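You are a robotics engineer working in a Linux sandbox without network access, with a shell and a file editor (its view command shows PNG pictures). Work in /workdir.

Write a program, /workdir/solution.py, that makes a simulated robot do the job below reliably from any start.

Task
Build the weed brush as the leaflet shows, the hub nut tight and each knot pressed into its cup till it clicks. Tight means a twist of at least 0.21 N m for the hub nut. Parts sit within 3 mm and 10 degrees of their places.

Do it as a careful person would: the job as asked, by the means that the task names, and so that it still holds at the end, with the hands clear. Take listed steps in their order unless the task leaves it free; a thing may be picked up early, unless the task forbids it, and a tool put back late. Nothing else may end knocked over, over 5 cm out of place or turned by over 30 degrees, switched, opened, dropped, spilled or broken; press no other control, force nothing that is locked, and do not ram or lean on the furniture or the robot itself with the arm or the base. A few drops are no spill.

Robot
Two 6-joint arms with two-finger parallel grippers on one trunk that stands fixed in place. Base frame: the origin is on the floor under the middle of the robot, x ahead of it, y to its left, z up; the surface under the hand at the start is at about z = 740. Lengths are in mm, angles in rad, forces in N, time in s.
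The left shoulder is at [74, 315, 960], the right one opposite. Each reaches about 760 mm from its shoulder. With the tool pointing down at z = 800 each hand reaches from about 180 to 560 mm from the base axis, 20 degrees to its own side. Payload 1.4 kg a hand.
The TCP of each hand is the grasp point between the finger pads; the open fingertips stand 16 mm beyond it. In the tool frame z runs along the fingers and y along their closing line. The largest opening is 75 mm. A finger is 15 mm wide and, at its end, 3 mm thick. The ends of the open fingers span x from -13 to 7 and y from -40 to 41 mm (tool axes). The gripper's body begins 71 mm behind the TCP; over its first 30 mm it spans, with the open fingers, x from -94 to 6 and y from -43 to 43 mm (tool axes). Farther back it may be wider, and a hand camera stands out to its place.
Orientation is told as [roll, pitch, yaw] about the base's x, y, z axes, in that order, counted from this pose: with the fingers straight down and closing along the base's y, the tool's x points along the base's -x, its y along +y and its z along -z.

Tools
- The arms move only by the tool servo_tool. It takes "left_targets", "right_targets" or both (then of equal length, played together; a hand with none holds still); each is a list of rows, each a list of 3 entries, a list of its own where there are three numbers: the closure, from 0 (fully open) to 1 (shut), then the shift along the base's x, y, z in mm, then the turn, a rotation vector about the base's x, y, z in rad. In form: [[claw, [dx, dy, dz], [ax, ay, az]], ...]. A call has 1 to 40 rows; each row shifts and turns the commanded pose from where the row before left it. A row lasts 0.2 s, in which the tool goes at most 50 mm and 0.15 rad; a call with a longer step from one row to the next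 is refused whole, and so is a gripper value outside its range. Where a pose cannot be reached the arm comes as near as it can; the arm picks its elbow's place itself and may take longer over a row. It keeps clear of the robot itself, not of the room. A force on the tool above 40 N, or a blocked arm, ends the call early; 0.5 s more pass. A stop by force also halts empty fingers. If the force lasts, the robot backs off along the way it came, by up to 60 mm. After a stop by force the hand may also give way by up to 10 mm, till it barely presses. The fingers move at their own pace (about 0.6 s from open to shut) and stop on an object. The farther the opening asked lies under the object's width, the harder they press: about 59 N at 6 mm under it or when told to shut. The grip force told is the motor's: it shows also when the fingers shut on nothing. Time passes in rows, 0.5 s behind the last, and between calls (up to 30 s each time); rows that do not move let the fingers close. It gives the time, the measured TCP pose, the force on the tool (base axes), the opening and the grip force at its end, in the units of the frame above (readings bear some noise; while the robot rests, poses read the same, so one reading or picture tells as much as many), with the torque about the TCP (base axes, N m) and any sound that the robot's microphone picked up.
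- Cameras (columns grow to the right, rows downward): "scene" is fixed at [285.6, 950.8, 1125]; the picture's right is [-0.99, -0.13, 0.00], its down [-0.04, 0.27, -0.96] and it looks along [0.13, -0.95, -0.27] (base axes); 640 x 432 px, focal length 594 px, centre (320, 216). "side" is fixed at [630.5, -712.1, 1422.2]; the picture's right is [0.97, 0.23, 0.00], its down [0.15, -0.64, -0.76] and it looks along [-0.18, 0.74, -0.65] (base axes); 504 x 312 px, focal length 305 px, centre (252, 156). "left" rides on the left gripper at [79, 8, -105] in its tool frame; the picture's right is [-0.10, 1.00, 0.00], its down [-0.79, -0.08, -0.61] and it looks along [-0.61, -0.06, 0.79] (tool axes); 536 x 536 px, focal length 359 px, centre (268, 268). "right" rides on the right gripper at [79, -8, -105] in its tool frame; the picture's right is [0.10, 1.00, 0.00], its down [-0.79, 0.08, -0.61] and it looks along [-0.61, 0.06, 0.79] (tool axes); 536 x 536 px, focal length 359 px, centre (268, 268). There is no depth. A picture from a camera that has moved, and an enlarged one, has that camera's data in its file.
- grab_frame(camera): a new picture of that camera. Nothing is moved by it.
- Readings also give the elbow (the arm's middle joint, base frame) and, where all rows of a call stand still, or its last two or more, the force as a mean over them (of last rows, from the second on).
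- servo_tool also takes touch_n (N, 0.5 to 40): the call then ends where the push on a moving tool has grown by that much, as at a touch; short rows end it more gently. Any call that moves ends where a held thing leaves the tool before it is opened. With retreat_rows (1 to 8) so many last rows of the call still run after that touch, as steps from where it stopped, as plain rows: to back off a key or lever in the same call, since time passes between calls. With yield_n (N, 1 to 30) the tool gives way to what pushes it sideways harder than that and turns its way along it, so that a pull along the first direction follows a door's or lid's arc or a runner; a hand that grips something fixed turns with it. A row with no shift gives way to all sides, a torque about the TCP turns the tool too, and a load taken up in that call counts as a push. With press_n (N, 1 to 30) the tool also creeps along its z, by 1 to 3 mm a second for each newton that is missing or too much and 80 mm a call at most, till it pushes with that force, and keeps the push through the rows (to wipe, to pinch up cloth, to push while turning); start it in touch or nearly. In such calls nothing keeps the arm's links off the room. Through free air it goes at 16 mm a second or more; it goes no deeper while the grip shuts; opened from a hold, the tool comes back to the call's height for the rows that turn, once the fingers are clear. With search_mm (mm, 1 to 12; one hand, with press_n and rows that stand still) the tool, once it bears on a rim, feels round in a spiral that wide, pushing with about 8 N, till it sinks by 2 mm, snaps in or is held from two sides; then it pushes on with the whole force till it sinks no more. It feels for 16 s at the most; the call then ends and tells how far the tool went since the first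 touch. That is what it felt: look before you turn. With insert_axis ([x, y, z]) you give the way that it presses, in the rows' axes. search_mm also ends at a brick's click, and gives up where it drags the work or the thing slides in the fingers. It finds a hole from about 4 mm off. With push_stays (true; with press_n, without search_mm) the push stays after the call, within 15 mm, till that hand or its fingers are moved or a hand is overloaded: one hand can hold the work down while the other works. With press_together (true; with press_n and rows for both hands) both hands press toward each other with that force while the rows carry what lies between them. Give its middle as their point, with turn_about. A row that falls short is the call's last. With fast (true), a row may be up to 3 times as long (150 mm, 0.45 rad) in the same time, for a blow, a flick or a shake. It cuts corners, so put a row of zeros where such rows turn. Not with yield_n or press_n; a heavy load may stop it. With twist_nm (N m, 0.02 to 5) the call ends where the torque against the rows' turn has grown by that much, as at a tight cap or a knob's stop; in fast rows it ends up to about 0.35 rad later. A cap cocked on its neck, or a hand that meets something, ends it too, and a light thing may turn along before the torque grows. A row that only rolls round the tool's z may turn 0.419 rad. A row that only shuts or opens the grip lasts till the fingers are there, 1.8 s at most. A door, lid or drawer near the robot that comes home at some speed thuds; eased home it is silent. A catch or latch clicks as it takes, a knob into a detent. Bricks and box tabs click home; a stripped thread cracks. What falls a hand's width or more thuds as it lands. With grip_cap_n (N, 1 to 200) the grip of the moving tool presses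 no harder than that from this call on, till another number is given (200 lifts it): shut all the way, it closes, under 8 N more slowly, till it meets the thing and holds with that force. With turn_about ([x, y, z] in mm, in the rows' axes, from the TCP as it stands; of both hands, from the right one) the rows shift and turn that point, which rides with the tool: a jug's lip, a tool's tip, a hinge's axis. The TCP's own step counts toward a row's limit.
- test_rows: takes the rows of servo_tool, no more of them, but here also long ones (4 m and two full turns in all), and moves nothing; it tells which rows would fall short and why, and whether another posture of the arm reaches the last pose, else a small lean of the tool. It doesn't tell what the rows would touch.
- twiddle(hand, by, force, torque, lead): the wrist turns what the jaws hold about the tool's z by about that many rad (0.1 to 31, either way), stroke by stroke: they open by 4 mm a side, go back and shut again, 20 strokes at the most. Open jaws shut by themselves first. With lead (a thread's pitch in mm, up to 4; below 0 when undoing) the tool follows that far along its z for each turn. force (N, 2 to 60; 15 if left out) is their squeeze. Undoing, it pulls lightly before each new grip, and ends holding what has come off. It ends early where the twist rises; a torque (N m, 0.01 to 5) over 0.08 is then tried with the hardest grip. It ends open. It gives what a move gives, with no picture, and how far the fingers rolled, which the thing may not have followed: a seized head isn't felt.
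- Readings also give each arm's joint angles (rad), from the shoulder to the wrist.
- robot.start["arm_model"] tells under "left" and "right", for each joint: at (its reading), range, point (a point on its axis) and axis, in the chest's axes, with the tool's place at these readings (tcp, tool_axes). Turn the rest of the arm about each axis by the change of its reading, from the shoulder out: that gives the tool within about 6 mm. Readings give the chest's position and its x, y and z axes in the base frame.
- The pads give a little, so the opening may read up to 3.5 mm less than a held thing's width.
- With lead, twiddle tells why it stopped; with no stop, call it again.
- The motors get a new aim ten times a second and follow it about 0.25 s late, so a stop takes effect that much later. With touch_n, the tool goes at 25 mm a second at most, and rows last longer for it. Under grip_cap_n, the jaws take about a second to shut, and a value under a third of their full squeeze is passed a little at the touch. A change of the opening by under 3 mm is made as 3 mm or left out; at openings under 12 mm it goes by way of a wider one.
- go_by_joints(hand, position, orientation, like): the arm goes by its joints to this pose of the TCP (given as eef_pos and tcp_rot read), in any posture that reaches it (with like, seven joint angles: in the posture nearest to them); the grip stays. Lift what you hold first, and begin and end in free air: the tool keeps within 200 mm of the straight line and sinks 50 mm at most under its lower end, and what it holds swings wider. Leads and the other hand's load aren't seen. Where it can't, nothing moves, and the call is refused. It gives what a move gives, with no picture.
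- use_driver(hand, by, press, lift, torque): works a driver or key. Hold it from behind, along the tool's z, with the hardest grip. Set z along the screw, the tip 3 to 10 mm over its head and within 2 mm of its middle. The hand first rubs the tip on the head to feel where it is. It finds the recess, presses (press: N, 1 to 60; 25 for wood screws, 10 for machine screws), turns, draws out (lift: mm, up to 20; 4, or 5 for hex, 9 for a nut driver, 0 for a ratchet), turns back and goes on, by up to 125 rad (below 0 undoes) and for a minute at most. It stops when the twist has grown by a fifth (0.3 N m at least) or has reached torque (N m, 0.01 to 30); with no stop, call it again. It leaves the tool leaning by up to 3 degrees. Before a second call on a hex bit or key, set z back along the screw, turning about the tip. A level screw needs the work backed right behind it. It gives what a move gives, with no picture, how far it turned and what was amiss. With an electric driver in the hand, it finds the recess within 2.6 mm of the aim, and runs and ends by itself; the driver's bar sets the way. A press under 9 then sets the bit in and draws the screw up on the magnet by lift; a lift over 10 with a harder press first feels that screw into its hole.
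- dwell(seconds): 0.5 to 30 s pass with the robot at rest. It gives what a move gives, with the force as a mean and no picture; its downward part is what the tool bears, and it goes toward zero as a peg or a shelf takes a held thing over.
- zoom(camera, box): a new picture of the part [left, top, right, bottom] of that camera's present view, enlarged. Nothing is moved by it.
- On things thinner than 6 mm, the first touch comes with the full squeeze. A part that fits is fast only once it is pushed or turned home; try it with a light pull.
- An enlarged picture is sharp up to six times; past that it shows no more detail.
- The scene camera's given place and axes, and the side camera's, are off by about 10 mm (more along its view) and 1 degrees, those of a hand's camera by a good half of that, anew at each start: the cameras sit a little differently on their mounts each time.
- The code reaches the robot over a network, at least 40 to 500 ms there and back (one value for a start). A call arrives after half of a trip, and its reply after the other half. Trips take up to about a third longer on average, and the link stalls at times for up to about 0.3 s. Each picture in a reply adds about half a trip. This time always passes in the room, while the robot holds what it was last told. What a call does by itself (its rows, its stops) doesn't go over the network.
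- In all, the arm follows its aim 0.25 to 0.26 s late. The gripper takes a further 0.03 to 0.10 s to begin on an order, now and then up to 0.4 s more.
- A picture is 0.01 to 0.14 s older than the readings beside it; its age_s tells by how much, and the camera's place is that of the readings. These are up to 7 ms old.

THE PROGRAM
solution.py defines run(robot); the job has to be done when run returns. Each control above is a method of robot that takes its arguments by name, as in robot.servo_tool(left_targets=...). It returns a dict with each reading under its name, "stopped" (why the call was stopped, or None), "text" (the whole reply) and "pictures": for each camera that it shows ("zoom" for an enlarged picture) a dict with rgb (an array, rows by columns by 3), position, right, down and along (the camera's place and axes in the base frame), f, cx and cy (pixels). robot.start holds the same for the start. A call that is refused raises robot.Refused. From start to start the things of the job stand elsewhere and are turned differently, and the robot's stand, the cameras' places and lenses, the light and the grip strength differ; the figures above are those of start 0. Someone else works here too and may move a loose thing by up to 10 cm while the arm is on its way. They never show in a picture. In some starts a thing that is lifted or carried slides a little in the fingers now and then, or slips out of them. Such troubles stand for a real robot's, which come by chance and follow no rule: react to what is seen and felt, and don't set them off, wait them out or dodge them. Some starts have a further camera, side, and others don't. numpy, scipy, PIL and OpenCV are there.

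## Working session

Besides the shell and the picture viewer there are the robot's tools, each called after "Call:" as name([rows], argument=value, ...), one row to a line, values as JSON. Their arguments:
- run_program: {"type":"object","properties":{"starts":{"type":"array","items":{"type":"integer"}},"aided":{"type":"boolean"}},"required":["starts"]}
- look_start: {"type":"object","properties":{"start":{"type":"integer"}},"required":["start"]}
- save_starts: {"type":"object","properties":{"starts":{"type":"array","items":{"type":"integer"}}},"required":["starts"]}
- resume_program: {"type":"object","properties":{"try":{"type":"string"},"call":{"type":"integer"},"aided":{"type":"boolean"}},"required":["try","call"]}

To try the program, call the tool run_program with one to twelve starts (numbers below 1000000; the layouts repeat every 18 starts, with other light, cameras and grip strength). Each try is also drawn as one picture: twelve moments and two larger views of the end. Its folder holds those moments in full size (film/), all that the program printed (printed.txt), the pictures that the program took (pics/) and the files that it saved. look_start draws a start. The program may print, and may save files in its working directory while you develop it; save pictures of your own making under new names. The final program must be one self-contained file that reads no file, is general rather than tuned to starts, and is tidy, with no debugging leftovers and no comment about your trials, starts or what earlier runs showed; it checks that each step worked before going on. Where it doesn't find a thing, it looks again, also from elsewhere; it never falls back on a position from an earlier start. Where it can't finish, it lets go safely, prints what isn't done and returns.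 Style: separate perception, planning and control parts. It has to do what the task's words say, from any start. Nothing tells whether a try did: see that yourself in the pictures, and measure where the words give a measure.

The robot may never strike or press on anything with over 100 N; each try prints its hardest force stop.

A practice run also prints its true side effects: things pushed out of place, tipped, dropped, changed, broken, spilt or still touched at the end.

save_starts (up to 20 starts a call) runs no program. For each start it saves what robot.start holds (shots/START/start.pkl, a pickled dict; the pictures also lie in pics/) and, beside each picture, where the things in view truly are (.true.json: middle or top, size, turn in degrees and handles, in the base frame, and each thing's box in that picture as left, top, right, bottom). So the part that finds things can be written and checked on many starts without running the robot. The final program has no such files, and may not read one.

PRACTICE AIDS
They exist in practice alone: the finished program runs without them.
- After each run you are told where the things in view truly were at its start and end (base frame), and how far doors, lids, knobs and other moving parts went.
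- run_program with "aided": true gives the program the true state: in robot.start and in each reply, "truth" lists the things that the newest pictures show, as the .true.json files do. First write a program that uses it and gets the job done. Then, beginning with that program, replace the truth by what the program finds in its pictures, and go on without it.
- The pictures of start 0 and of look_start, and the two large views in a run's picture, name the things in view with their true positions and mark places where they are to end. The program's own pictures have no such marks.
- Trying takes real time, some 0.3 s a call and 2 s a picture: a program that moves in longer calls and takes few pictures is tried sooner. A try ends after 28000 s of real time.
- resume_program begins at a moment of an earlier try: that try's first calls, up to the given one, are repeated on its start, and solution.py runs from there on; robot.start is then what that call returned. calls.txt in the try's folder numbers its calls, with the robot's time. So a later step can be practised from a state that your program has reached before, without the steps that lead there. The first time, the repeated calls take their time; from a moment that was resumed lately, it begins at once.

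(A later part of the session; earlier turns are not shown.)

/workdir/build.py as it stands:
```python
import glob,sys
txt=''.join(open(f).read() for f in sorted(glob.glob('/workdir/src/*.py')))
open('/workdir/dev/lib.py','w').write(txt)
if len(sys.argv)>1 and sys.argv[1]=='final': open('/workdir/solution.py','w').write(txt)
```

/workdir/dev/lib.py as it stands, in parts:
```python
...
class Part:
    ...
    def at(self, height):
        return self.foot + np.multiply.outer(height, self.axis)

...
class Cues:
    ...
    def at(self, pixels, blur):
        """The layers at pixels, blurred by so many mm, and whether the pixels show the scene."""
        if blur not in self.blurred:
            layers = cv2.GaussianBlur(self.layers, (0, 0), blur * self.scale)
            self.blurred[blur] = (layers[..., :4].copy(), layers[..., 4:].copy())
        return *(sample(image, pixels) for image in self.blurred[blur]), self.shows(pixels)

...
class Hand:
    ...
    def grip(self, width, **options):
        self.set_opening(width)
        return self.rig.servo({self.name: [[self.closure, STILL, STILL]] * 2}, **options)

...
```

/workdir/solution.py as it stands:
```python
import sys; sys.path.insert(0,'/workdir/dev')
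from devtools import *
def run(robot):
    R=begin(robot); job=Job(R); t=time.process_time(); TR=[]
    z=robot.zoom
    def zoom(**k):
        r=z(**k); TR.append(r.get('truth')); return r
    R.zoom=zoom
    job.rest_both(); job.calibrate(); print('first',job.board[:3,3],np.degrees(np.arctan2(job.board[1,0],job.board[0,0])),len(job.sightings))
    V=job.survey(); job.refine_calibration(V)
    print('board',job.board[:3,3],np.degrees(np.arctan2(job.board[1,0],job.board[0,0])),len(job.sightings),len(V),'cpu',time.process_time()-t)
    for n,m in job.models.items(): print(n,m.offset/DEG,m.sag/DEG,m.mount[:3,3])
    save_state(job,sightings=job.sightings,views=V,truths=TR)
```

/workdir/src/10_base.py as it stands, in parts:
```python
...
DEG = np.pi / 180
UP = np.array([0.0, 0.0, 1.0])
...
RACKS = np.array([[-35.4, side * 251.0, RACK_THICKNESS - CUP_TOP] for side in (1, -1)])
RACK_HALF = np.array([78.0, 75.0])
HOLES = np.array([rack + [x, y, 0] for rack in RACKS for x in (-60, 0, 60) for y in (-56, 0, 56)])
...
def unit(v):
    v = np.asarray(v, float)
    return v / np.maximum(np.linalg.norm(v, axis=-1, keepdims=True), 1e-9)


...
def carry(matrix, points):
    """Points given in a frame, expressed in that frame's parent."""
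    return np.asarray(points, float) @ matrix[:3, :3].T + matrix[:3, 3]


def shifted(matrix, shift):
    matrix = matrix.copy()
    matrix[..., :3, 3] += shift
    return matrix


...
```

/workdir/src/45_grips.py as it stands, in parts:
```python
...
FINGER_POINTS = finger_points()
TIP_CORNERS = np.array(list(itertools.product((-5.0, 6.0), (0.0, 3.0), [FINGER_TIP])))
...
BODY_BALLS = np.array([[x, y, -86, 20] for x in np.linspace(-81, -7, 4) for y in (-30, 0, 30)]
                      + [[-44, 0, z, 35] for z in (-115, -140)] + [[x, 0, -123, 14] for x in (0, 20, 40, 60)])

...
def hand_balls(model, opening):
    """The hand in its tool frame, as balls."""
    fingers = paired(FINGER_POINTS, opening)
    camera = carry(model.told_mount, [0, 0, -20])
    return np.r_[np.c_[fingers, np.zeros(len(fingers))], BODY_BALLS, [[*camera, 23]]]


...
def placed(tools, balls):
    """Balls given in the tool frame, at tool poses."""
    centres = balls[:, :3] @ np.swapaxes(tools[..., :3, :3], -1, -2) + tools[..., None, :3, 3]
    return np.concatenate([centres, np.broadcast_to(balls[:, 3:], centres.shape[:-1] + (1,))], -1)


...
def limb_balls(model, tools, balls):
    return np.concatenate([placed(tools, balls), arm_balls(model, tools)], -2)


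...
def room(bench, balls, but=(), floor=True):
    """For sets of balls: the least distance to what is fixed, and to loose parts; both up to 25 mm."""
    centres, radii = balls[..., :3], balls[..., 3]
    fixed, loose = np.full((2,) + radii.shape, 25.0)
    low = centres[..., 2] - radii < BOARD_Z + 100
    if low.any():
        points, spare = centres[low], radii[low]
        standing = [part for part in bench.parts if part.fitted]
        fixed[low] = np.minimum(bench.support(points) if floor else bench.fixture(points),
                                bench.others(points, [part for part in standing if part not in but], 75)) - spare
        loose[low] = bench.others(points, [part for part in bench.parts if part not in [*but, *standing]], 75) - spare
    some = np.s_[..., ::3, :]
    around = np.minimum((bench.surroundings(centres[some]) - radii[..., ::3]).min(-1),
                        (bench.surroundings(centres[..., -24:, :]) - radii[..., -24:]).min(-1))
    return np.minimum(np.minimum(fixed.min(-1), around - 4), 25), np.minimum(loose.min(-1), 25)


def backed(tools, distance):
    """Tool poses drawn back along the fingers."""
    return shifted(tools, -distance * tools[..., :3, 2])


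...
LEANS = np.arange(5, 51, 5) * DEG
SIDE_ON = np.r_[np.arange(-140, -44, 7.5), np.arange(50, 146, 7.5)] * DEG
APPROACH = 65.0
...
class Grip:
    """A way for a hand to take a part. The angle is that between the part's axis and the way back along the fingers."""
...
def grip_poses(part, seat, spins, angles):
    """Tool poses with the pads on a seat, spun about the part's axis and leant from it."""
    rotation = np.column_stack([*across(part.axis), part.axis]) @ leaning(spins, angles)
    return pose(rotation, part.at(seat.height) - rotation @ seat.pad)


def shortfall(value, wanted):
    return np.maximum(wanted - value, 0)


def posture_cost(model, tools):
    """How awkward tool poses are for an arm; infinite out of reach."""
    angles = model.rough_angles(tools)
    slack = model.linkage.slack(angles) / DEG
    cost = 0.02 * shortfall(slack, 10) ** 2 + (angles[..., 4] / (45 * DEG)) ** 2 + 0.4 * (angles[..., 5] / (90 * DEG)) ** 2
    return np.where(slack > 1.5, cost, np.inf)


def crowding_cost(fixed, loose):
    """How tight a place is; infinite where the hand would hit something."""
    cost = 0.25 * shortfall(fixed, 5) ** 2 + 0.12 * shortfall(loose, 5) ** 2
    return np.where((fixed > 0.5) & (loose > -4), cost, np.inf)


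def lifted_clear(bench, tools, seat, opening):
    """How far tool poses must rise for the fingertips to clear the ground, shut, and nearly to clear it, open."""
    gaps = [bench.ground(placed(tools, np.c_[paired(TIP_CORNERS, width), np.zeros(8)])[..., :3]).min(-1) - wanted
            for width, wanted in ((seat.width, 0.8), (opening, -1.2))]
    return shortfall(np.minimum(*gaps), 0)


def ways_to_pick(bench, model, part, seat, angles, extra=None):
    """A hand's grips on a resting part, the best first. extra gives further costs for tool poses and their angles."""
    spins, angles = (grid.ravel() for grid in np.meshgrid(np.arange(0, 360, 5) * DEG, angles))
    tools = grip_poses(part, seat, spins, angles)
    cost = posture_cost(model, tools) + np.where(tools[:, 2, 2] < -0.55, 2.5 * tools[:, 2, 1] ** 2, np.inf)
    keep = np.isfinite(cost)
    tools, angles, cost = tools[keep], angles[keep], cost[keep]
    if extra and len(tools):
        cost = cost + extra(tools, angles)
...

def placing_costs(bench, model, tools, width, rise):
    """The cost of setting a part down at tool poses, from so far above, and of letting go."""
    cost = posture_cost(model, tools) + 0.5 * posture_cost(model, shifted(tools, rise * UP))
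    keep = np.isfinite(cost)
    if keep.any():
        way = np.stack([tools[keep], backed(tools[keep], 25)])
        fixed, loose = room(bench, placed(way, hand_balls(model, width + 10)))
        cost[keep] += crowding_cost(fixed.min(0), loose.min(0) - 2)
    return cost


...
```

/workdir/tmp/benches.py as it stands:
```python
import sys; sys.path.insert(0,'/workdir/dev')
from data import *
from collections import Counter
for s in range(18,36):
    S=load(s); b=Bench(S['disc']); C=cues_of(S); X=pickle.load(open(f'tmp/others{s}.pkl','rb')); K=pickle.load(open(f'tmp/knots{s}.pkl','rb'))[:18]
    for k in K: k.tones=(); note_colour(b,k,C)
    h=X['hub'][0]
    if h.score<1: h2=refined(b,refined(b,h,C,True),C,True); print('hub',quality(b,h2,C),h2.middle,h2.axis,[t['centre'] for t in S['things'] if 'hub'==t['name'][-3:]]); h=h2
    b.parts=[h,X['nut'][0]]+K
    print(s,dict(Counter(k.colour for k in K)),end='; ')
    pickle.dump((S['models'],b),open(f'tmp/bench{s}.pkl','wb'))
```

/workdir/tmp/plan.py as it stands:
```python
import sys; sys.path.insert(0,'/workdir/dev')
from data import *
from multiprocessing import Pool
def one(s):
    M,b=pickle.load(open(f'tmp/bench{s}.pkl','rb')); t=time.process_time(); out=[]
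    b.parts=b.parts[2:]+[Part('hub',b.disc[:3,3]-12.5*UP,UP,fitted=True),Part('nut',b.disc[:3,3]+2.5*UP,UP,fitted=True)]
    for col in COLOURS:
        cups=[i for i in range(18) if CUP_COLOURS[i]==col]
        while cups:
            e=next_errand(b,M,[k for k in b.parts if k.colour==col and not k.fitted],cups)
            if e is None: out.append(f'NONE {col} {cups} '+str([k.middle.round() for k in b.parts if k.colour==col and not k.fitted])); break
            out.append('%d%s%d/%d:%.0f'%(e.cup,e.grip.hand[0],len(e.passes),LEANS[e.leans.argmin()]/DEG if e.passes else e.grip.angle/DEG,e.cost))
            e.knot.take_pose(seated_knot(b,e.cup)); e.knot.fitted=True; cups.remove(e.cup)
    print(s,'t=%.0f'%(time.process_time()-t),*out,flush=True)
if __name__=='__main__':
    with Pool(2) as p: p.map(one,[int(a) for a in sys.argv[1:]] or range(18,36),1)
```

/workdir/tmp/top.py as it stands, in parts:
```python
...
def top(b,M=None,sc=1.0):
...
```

View /workdir/tmp/a.png

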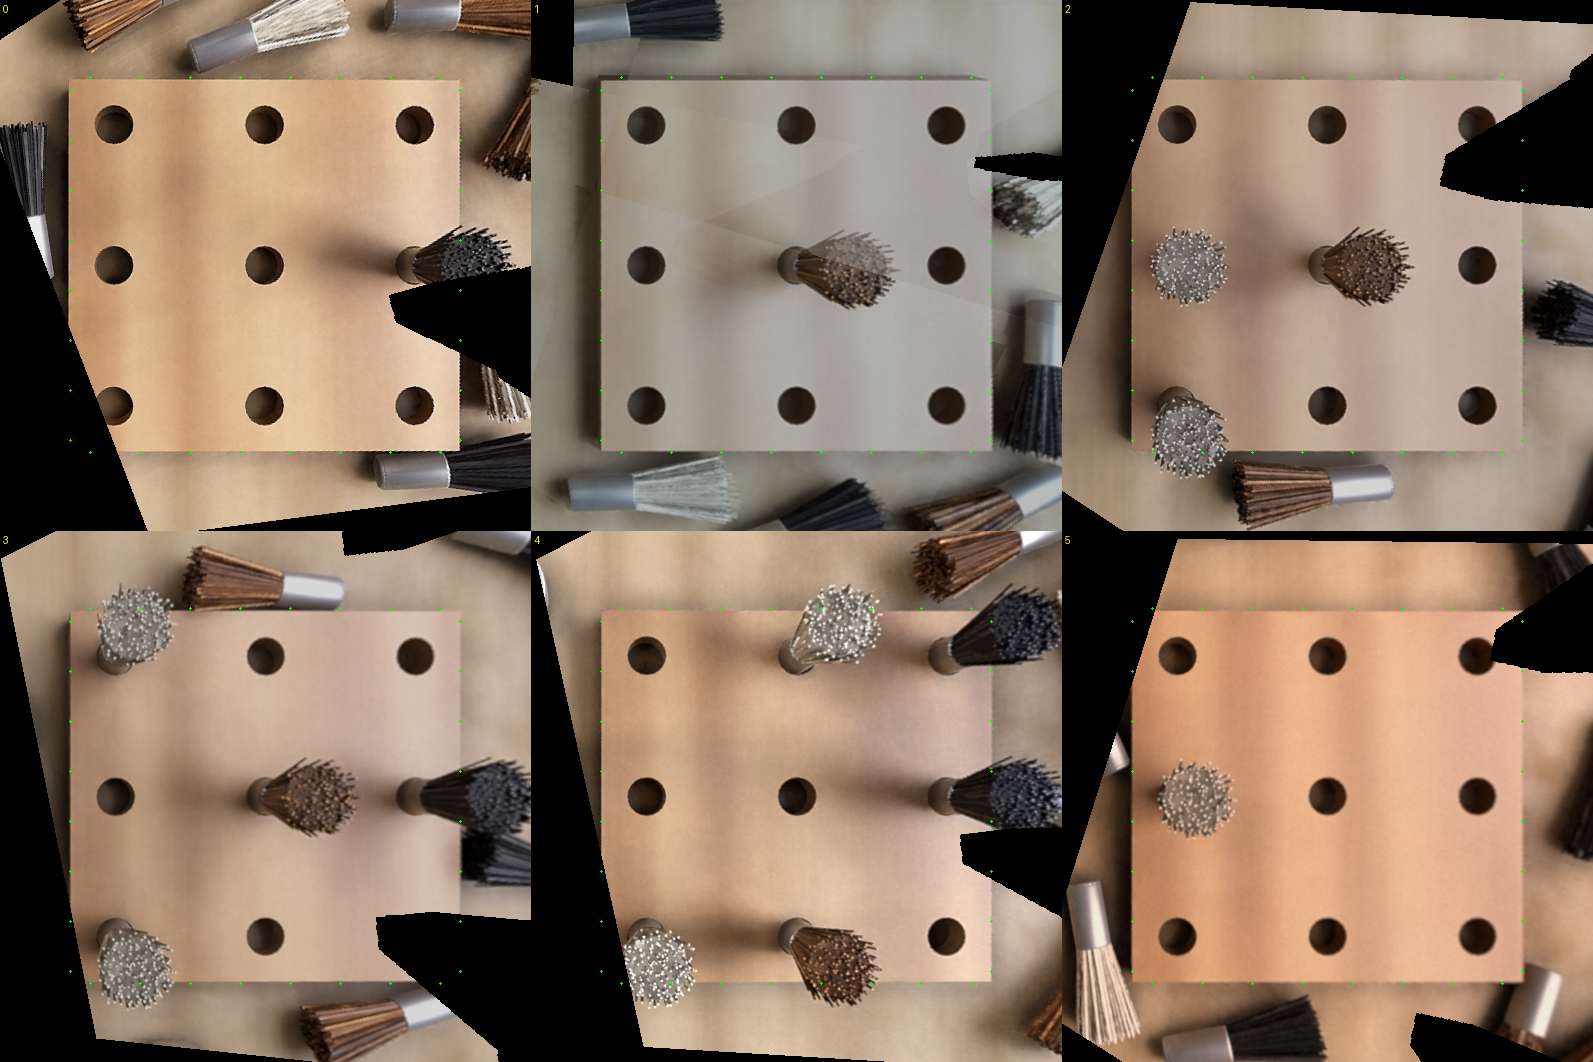

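```bash
cd /workdir && sed -i 's/RACK_HALF = np.array(\[78.0, 75.0\])/RACK_HALF = np.array([78.0, 74.0])/' src/10_base.py && python3 - <<'EOF'
p='src/45_grips.py'; s=open(p).read()
s=s.replace('''    camera = carry(model.told_mount, [0, 0, -20])
    return np.r_[np.c_[fingers, np.zeros(len(fingers))], BODY_BALLS, [[*camera, 23]]]''','''    camera = carry(model.told_mount, list(itertools.product((-6, 6), (-6, 6), (-14, -26))))
    return np.r_[np.c_[fingers, np.zeros(len(fingers))], BODY_BALLS, np.c_[camera, np.full(8, 10.0)]]''')
s=s.replace("centres[..., -24:, :]) - radii[..., -24:]","centres[..., -32:, :]) - radii[..., -32:]")
s=s.replace("[[x, 0, -123, 14] for x in (0, 20, 40, 60)]","[[x, 0, -123, 12] for x in (0, 20, 40, 60)]")
i=s.index('def ways_to_pick('); j=s.index('def placing_costs(')
s=s[:i]+'''def bite(tools, part, seat):
    """How far the fingertips reach past a part's axis."""
    across_part = unit(np.cross(tools[:, :3, 1], part.axis))
    across_part *= np.sign((across_part * tools[:, :3, 2]).sum(1, keepdims=True))
    corners = placed(tools, np.c_[TIP_CORNERS, np.zeros(4)])[..., :3] - part.at(seat.height)
    return np.einsum("tcx,tx->tc", corners, across_part).max(1)


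# Ways to straddle a part: the gaps to its two sides, and how much higher than usual.
STRADDLES = [(6, 6, 0), (4, 4, 0), (5, 5, 2.5), (2, 5, 0), (5, 2, 0), (2.5, 2.5, 0), (5, 5, 4.5), (2, 5, 2.5), (5, 2, 2.5),
             (0, 5, 0), (5, 0, 0), (0, 5, 2.5), (5, 0, 2.5)]


def ways_to_pick(bench, model, part, seat, angles, extra=None):
    """A hand's grips on a resting part, the best first. extra gives further costs for tool poses and their angles."""
    spins, angles = (grid.ravel() for grid in np.meshgrid(np.arange(0, 360, 5) * DEG, angles))
    tools = grip_poses(part, seat, spins, angles)
    cost = posture_cost(model, tools) + np.where(tools[:, 2, 2] < -0.4, 2.5 * tools[:, 2, 1] ** 2, np.inf)
    keep = np.isfinite(cost)
    tools, angles, cost = tools[keep], angles[keep], cost[keep]
    if extra and len(tools):
        cost = cost + extra(tools, angles)
    keep = np.argsort(cost)[:min(np.isfinite(cost).sum(), 400)]
    tools, angles, cost = tools[keep], angles[keep], cost[keep]
    lying = abs(part.axis[2]) < 0.7
    grips = []
    for first, second, higher in STRADDLES:
        opening = seat.width + first + second
        tried = shifted(tools, (first - second) / 2 * tools[:, :3, 1])
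        rise = lifted_clear(bench, tried, seat, opening) + higher
        tried = shifted(tried, rise[:, None] * UP)
        depth = bite(tried, part, seat) if lying else 7 - rise
        base = cost + 0.12 * (6 - min(first, second)) ** 2 + np.where(depth > 2, 0.35 * shortfall(depth, 6) ** 2, np.inf)
        keep = np.flatnonzero(base < min([grip.cost for grip in grips], default=np.inf))
        balls = hand_balls(model, opening)
        rough = base[keep] + crowding_cost(*room(bench, placed(tried[keep], balls), [part], floor=False))
        for index in keep[np.argsort(rough)[:min(np.isfinite(rough).sum(), 8)]]:
            total = base[index] + approach_cost(bench, model, part, tried[index], balls)
            if np.isfinite(total):
                grips.append(Grip(model.hand, seat, angles[index], tried[index], opening, float(total)))
    return sorted(grips, key=lambda grip: grip.cost)


def approach_cost(bench, model, part, tool, balls):
    """How tight the hand's way to a grip is; infinite if it is barred."""
    way = np.array([backed(tool, distance) for distance in (0, 4, 9, 18, 30, 45, APPROACH)] + [shifted(tool, 16 * UP)])
    limb = limb_balls(model, way, balls)
    fixed, loose = room(bench, limb, [part], floor=False)
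    body = room(bench, limb[0, 2 * len(FINGER_POINTS):], [part])[0]
    return crowding_cost(min(fixed.min(), body), loose.min()) if np.isfinite(posture_cost(model, way).max()) else np.inf


'''+s[j:]
s=s.replace("SIDE_ON = np.r_[np.arange(-140, -44, 7.5), np.arange(50, 146, 7.5)] * DEG","SIDE_ON = np.r_[np.arange(-150, -29, 5), np.arange(50, 146, 5)] * DEG")
s=s.replace("(fixed > 0.5) & (loose > -4)","(fixed > 0.3) & (loose > -4)")
open(p,'w').write(s)
EOF
python3 build.py; export OMP_NUM_THREADS=1; ./py tmp/plan.py | sed -E 's/ [0-9]+[lr][012]\/-?[0-9]+:[0-4]\b//g'
```

```text
18 t=25
19 t=34 12r1/14:5
20 t=43
21 t=34 14l2/20:5 12r2/14:5
23 t=44
22 t=49 3l2/14:7
25 t=43 12r2/14:6
24 t=49
27 t=46 12l1/14:6
26 t=59 14r2/14:7
28 t=24
29 t=36
30 t=43
31 t=35
32 t=40
33 t=42 3r2/14:5
34 t=20 10r2/14:6 7r1/29:5 9r2/14:6
35 t=35 NONE black [13] []
```

```bash
cd /workdir
cat runs/011_start3/solution.py | cut -c1-260; grep -n "press\|snap" runs/011_start3/out.txt | cut -c1-330 | head -12; echo; cat runs/015_start3/solution.py | cut -c1-260; echo; cat runs/017_start3/solution.py | cut -c1-260;  cut -c1-220 runs/017_start3/out.txt | tail -32
```

```text
import sys; sys.path.insert(0,'/workdir/dev')
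from devtools import *
def run(robot):
    R=begin(robot); job,S=load_state(R,'/workdir/tmp/cal3.pkl')
    h=job.hands['left']; c=carry(job.disc,CUPS[2])
    def rep(): print('  rel',h.tool[:3,3]-c,turn_vector(h.tool[:3,:3]@leaning(h.model.heading_to(c)).T)/DEG,near_truth(R,c,cam='left'))
    for n in (8,12,16,20,25,30):
        r=job.rig.servo({'left':[[1,STILL,STILL]]*10},press_n=n,insert_axis=[0,0,-1]); rep()
        if 'click' in r['text']: break
    scene_zoom(R,c,80)
    R.dwell(seconds=1); rep()
    h.grip(40); rep(); h.line(shifted(h.tool,[-20,10,50])); rep(); scene_zoom(R,c,80)
    # handover clearance
    A,B=job.hands['left'],job.hands['right']
    h.swing(rest_pose(h.model))
    k=np.array([330,0,900.])
    TA=pose(leaning(-50*DEG,80*DEG,0),k); print('slack',A.model.slack(TA)/DEG)
    A.set_opening(14); A.swing(TA,rest=2)
    for psi,lean in ((50,0),(50,25)):
        TB=pose(leaning(psi*DEG,lean*DEG,0),k+[0,0,100]); print('slack',B.model.slack(TB)/DEG); B.set_opening(40); B.swing(TB,rest=2)
        rows=[[B.closure,[0,0,-5],STILL]]*16
        print(R.test_rows(right_targets=rows)['text'])
    scene_zoom(R,k,200)
1:  #1 t=203.6  l[10] p=[457.8, 63.6, 820.2] F=[1.4, 0.4, 7.7] w=22.3/55.2 {'press_n': 8, 'insert_axis': [0, 0, -1]}  
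3:  #3 t=206.3  l[10] p=[457.1, 62.9, 819.8] F=[2.6, -1.4, 11.6] w=22.3/54.7 {'press_n': 12, 'insert_axis': [0, 0, -1]}  
5:  #5 t=209.1  l[10] p=[457.8, 63.7, 818.4] F=[1.4, -0.5, 16.0] w=22.3/54.5 {'press_n': 16, 'insert_axis': [0, 0, -1]}  ['heard: snap']
7:  #7 t=211.8  l[10] p=[458.0, 63.5, 817.6] F=[-1.4, 0.7, 18.4] w=22.3/54.5 {'press_n': 20, 'insert_axis': [0, 0, -1]}  
9:  #9 t=214.5  l[10] p=[458.0, 63.6, 817.2] F=[-2.4, 2.0, 23.5] w=22.0/55.4 {'press_n': 25, 'insert_axis': [0, 0, -1]}  
11:  #11 t=217.2  l[10] p=[458.2, 63.6, 816.5] F=[-1.7, 1.8, 29.3] w=22.3/55.0 {'press_n': 30, 'insert_axis': [0, 0, -1]}  

import sys; sys.path.insert(0,'/workdir/dev')
from devtools import *
def run(robot):
    R=begin(robot); job,S=load_state(R,'/workdir/tmp/cal3.pkl')
    g=job.hands['right']; sp=job.disc[:3,3]; psi=g.model.heading_to(sp); g.set_opening(0)
    def arc(z0,z1,a,b,lean=25):
        T=np.array([padded(np.r_[sp[:2],z],psi+t*DEG,lean) for z,t in zip(np.linspace(z0,z1,30),np.linspace(a,b,30))])
        path=g.model.angles_for(T); return path+(g.angles-path[0])*np.linspace(1,0,30)[:,None]**3
    def rep(tag): print(tag,near_truth(R,sp+[0,0,15],'nut','right'),carry(g.tool,[0,0,10]),g.reading('moment'),g.reading('wrist_force'))
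    g.follow(arc(810,810,0,50),rest=2); rep('up')
    z=810
    for k in range(7):
        z-=3; g.line(padded(np.r_[sp[:2],z],psi+50*DEG,25),speed=.2,rest=3); rep('down %d'%z)
        if g.reading('wrist_force')[2]>3: break
    for k in range(8):
        z=carry(g.tool,[0,0,10])[2]
        g.follow(arc(z-(3 if k<2 else 0),z-(3 if k<2 else 0),50,-50),rest=3,twist_nm=0.3); rep('turned')
        if g.rig.reply['stopped']: print(g.rig.reply['text']); break
        g.grip(44); g.follow(arc(z,z,-50,50),rest=2); rep('back'); g.grip(0)
    scene_zoom(R,sp+[0,0,15],50)

import sys; sys.path.insert(0,'/workdir/dev')
from devtools import *
def run(robot):
    R=begin(robot); job,S=load_state(R,'/workdir/tmp/cal3.pkl')
    g=job.hands['right']; sp=job.disc[:3,3]-[2,0,0]; psi=g.model.heading_to(sp); g.set_opening(0)
    def arc(z0,z1,a,b,lean=25):
        T=np.array([padded(np.r_[sp[:2],z],psi+t*DEG,lean) for z,t in zip(np.linspace(z0,z1,30),np.linspace(a,b,30))])
        path=g.model.angles_for(T); return path+(g.angles-path[0])*np.linspace(1,0,30)[:,None]**3
    def now(): x=g.tool[:3,1]; return (np.arctan2(x[1],x[0])-np.pi/2-psi)/DEG
    def rep(tag):
        L=R.grab_frame(camera='right')['truth']; L=L['things'] if isinstance(L,dict) else L
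        print(tag,round(now(),1),[(t['name'],t['centre'],t['yaw']) for t in L if 'knot' not in t['name']],g.reading('moment'),g.reading('wrist_force'))
    z=790; rep('start')
    g.grip(44); g.follow(arc(z,z,now(),50),rest=2); g.grip(0); rep('gripped')
    for k in range(12):
        a=now()
        r=g.rig.servo({'right':[[1,STILL,[0,0,-1.5*DEG]]]*4+[[1,STILL,STILL]]*3},turn_about=list(map(float,g.tool[:3,2]*10))); rep('turned')
        if abs(g.reading('moment')[2])>0.45: break
    scene_zoom(R,sp,150)
start -41.6 [('drive hub', [503.0, 30.0, 766.0], -148.0), ('hub nut', [503.0, 30.0, 784.0], 87.0)] [0.1, 0.02, -0.04] [0.1, 1.0, 1.6]
  #2 t=435.0  r[2] p=[500.1, 28.6, 799.8] F=[0.9, 0.4, 0.4] w=43.8/0.2   
  #3 t=438.8  r[16] p=[503.9, 26.4, 803.8] F=[-1.2, -0.5, -0.4] w=43.8/0.0   
  #4 t=440.0  r[2] p=[505.1, 26.8, 803.7] F=[-2.0, -0.2, 0.5] w=28.4/55.1   
gripped 50.2 [('drive hub', [503.0, 30.0, 766.0], -148.0), ('hub nut', [503.0, 30.0, 784.0], 87.0)] [0.03, -0.23, -0.07] [-2.0, -0.2, 0.5]
  #6 t=442.1  r[7] p=[504.1, 27.3, 803.8] F=[0.0, 0.1, 0.9] w=28.4/55.1 {'turn_about': [0.3146546013456892, 4.260370876525414, -9.041583515972523]}  
turned 45.9 [('drive hub', [503.0, 30.0, 766.0], -148.0), ('hub nut', [503.0, 30.0, 784.0], 83.0)] [0.0, -0.18, 0.12] [0.0, 0.1, 0.9]
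  #8 t=444.2  r[7] p=[503.9, 27.3, 803.6] F=[-0.4, -0.8, 1.9] w=28.4/54.6 {'turn_about': [0.6319989908836187, 4.2555051360671845, -9.02725059541541]}  
turned 40.7 [('drive hub', [503.0, 30.0, 766.0], -148.0), ('hub nut', [503.0, 30.0, 784.0], 79.0)] [-0.02, -0.19, 0.3] [-0.4, -0.8, 1.9]
  #10 t=446.3  r[7] p=[503.4, 27.5, 803.2] F=[0.5, 0.0, 1.1] w=28.4/54.6 {'turn_about': [1.0209490577033862, 4.225272093761252, -9.005816939914833]}  
turned 35.0 [('drive hub', [503.0, 30.0, 766.0], -149.0), ('hub nut', [503.0, 30.0, 784.0], 75.0)] [-0.07, -0.14, 0.39] [0.5, 0.0, 1.1]
  #12 t=448.4  r[7] p=[503.2, 28.7, 803.0] F=[0.7, -0.3, 1.6] w=28.7/54.9 {'turn_about': [1.5180314511828266, 4.138268722560459, -8.976096729263649]}  
turned 28.5 [('drive hub', [504.0, 31.0, 766.0], -154.0), ('hub nut', [504.0, 31.0, 784.0], 70.0)] [0.02, -0.15, 0.34] [0.7, -0.3, 1.6]
  #14 t=450.6  r[7] p=[503.8, 29.2, 802.9] F=[1.1, -0.5, 0.7] w=28.7/55.1 {'turn_about': [2.002996988242742, 3.958242672759294, -8.962160342720825]}  
turned 23.0 [('drive hub', [504.0, 32.0, 766.0], -158.0), ('hub nut', [504.0, 32.0, 784.0], 65.0)] [-0.04, -0.15, 0.37] [1.1, -0.5, 0.7]
  #16 t=452.7  r[7] p=[502.3, 27.6, 802.9] F=[1.1, 0.4, 1.0] w=28.7/55.0 {'turn_about': [2.3920707250827347, 3.843592577147593, -8.916546065999887]}  
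turned 16.6 [('drive hub', [503.0, 30.0, 766.0], -164.0), ('hub nut', [503.0, 30.0, 784.0], 60.0)] [-0.09, -0.05, 0.42] [1.1, 0.4, 1.0]
  #18 t=454.8  r[7] p=[501.2, 27.4, 802.6] F=[1.7, -0.5, 0.8] w=28.7/55.6 {'turn_about': [2.7806249199428152, 3.539541744342225, -8.929712721843398]}  
turned 10.6 [('drive hub', [503.0, 30.0, 766.0], -168.0), ('hub nut', [503.0, 30.0, 784.0], 55.0)] [0.0, 0.02, 0.39] [1.7, -0.5, 0.8]
  #20 t=456.9  r[7] p=[500.5, 27.8, 802.4] F=[1.5, 0.4, 0.3] w=28.7/55.0 {'turn_about': [3.1407488376478163, 3.247312662073911, -8.921359605662598]}  
turned 4.7 [('drive hub', [502.0, 30.0, 766.0], -172.0), ('hub nut', [502.0, 30.0, 784.0], 50.0)] [-0.03, 0.05, 0.37] [1.5, 0.4, 0.3]
  #22 t=459.1  r[7] p=[500.9, 27.9, 802.2] F=[-0.1, -2.0, -0.1] w=29.0/54.7 {'turn_about': [3.4491468962090144, 2.901882901413451, -8.92650330839887]}  
turned -1.5 [('drive hub', [503.0, 30.0, 766.0], -177.0), ('hub nut', [503.0, 30.0, 784.0], 46.0)] [0.01, 0.06, 0.4] [-0.1, -2.0, -0.1]
  #24 t=461.2  r[7] p=[501.1, 28.3, 802.1] F=[0.6, -1.1, -0.6] w=29.0/54.9 {'turn_about': [3.7742738006671095, 2.5717903995002676, -8.896108779608987]}  
turned -7.3 [('drive hub', [503.0, 30.0, 766.0], -178.0), ('hub nut', [503.0, 30.0, 784.0], 44.0)] [-0.06, -0.02, 0.41] [0.6, -1.1, -0.6]
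  #26 t=463.3  r[7] p=[501.4, 28.8, 801.9] F=[0.3, -0.3, 0.4] w=28.7/54.8 {'turn_about': [4.0218208204182995, 2.1771047540388997, -8.892984435969236]}  
turned -14.4 [('drive hub', [503.0, 30.0, 766.0], -178.0), ('hub nut', [503.0, 30.0, 784.0], 43.0)] [-0.08, -0.01, 0.26] [0.3, -0.3, 0.4]
  #28 t=465.4  r[7] p=[501.1, 28.7, 801.8] F=[-0.2, -0.8, 1.3] w=28.4/55.2 {'turn_about': [4.2856389639523265, 1.720797026821626, -8.86973259253826]}  
turned -20.0 [('drive hub', [503.0, 30.0, 766.0], -178.0), ('hub nut', [503.0, 30.0, 784.0], 43.0)] [0.0, -0.03, 0.3] [-0.2, -0.8, 1.3]
```

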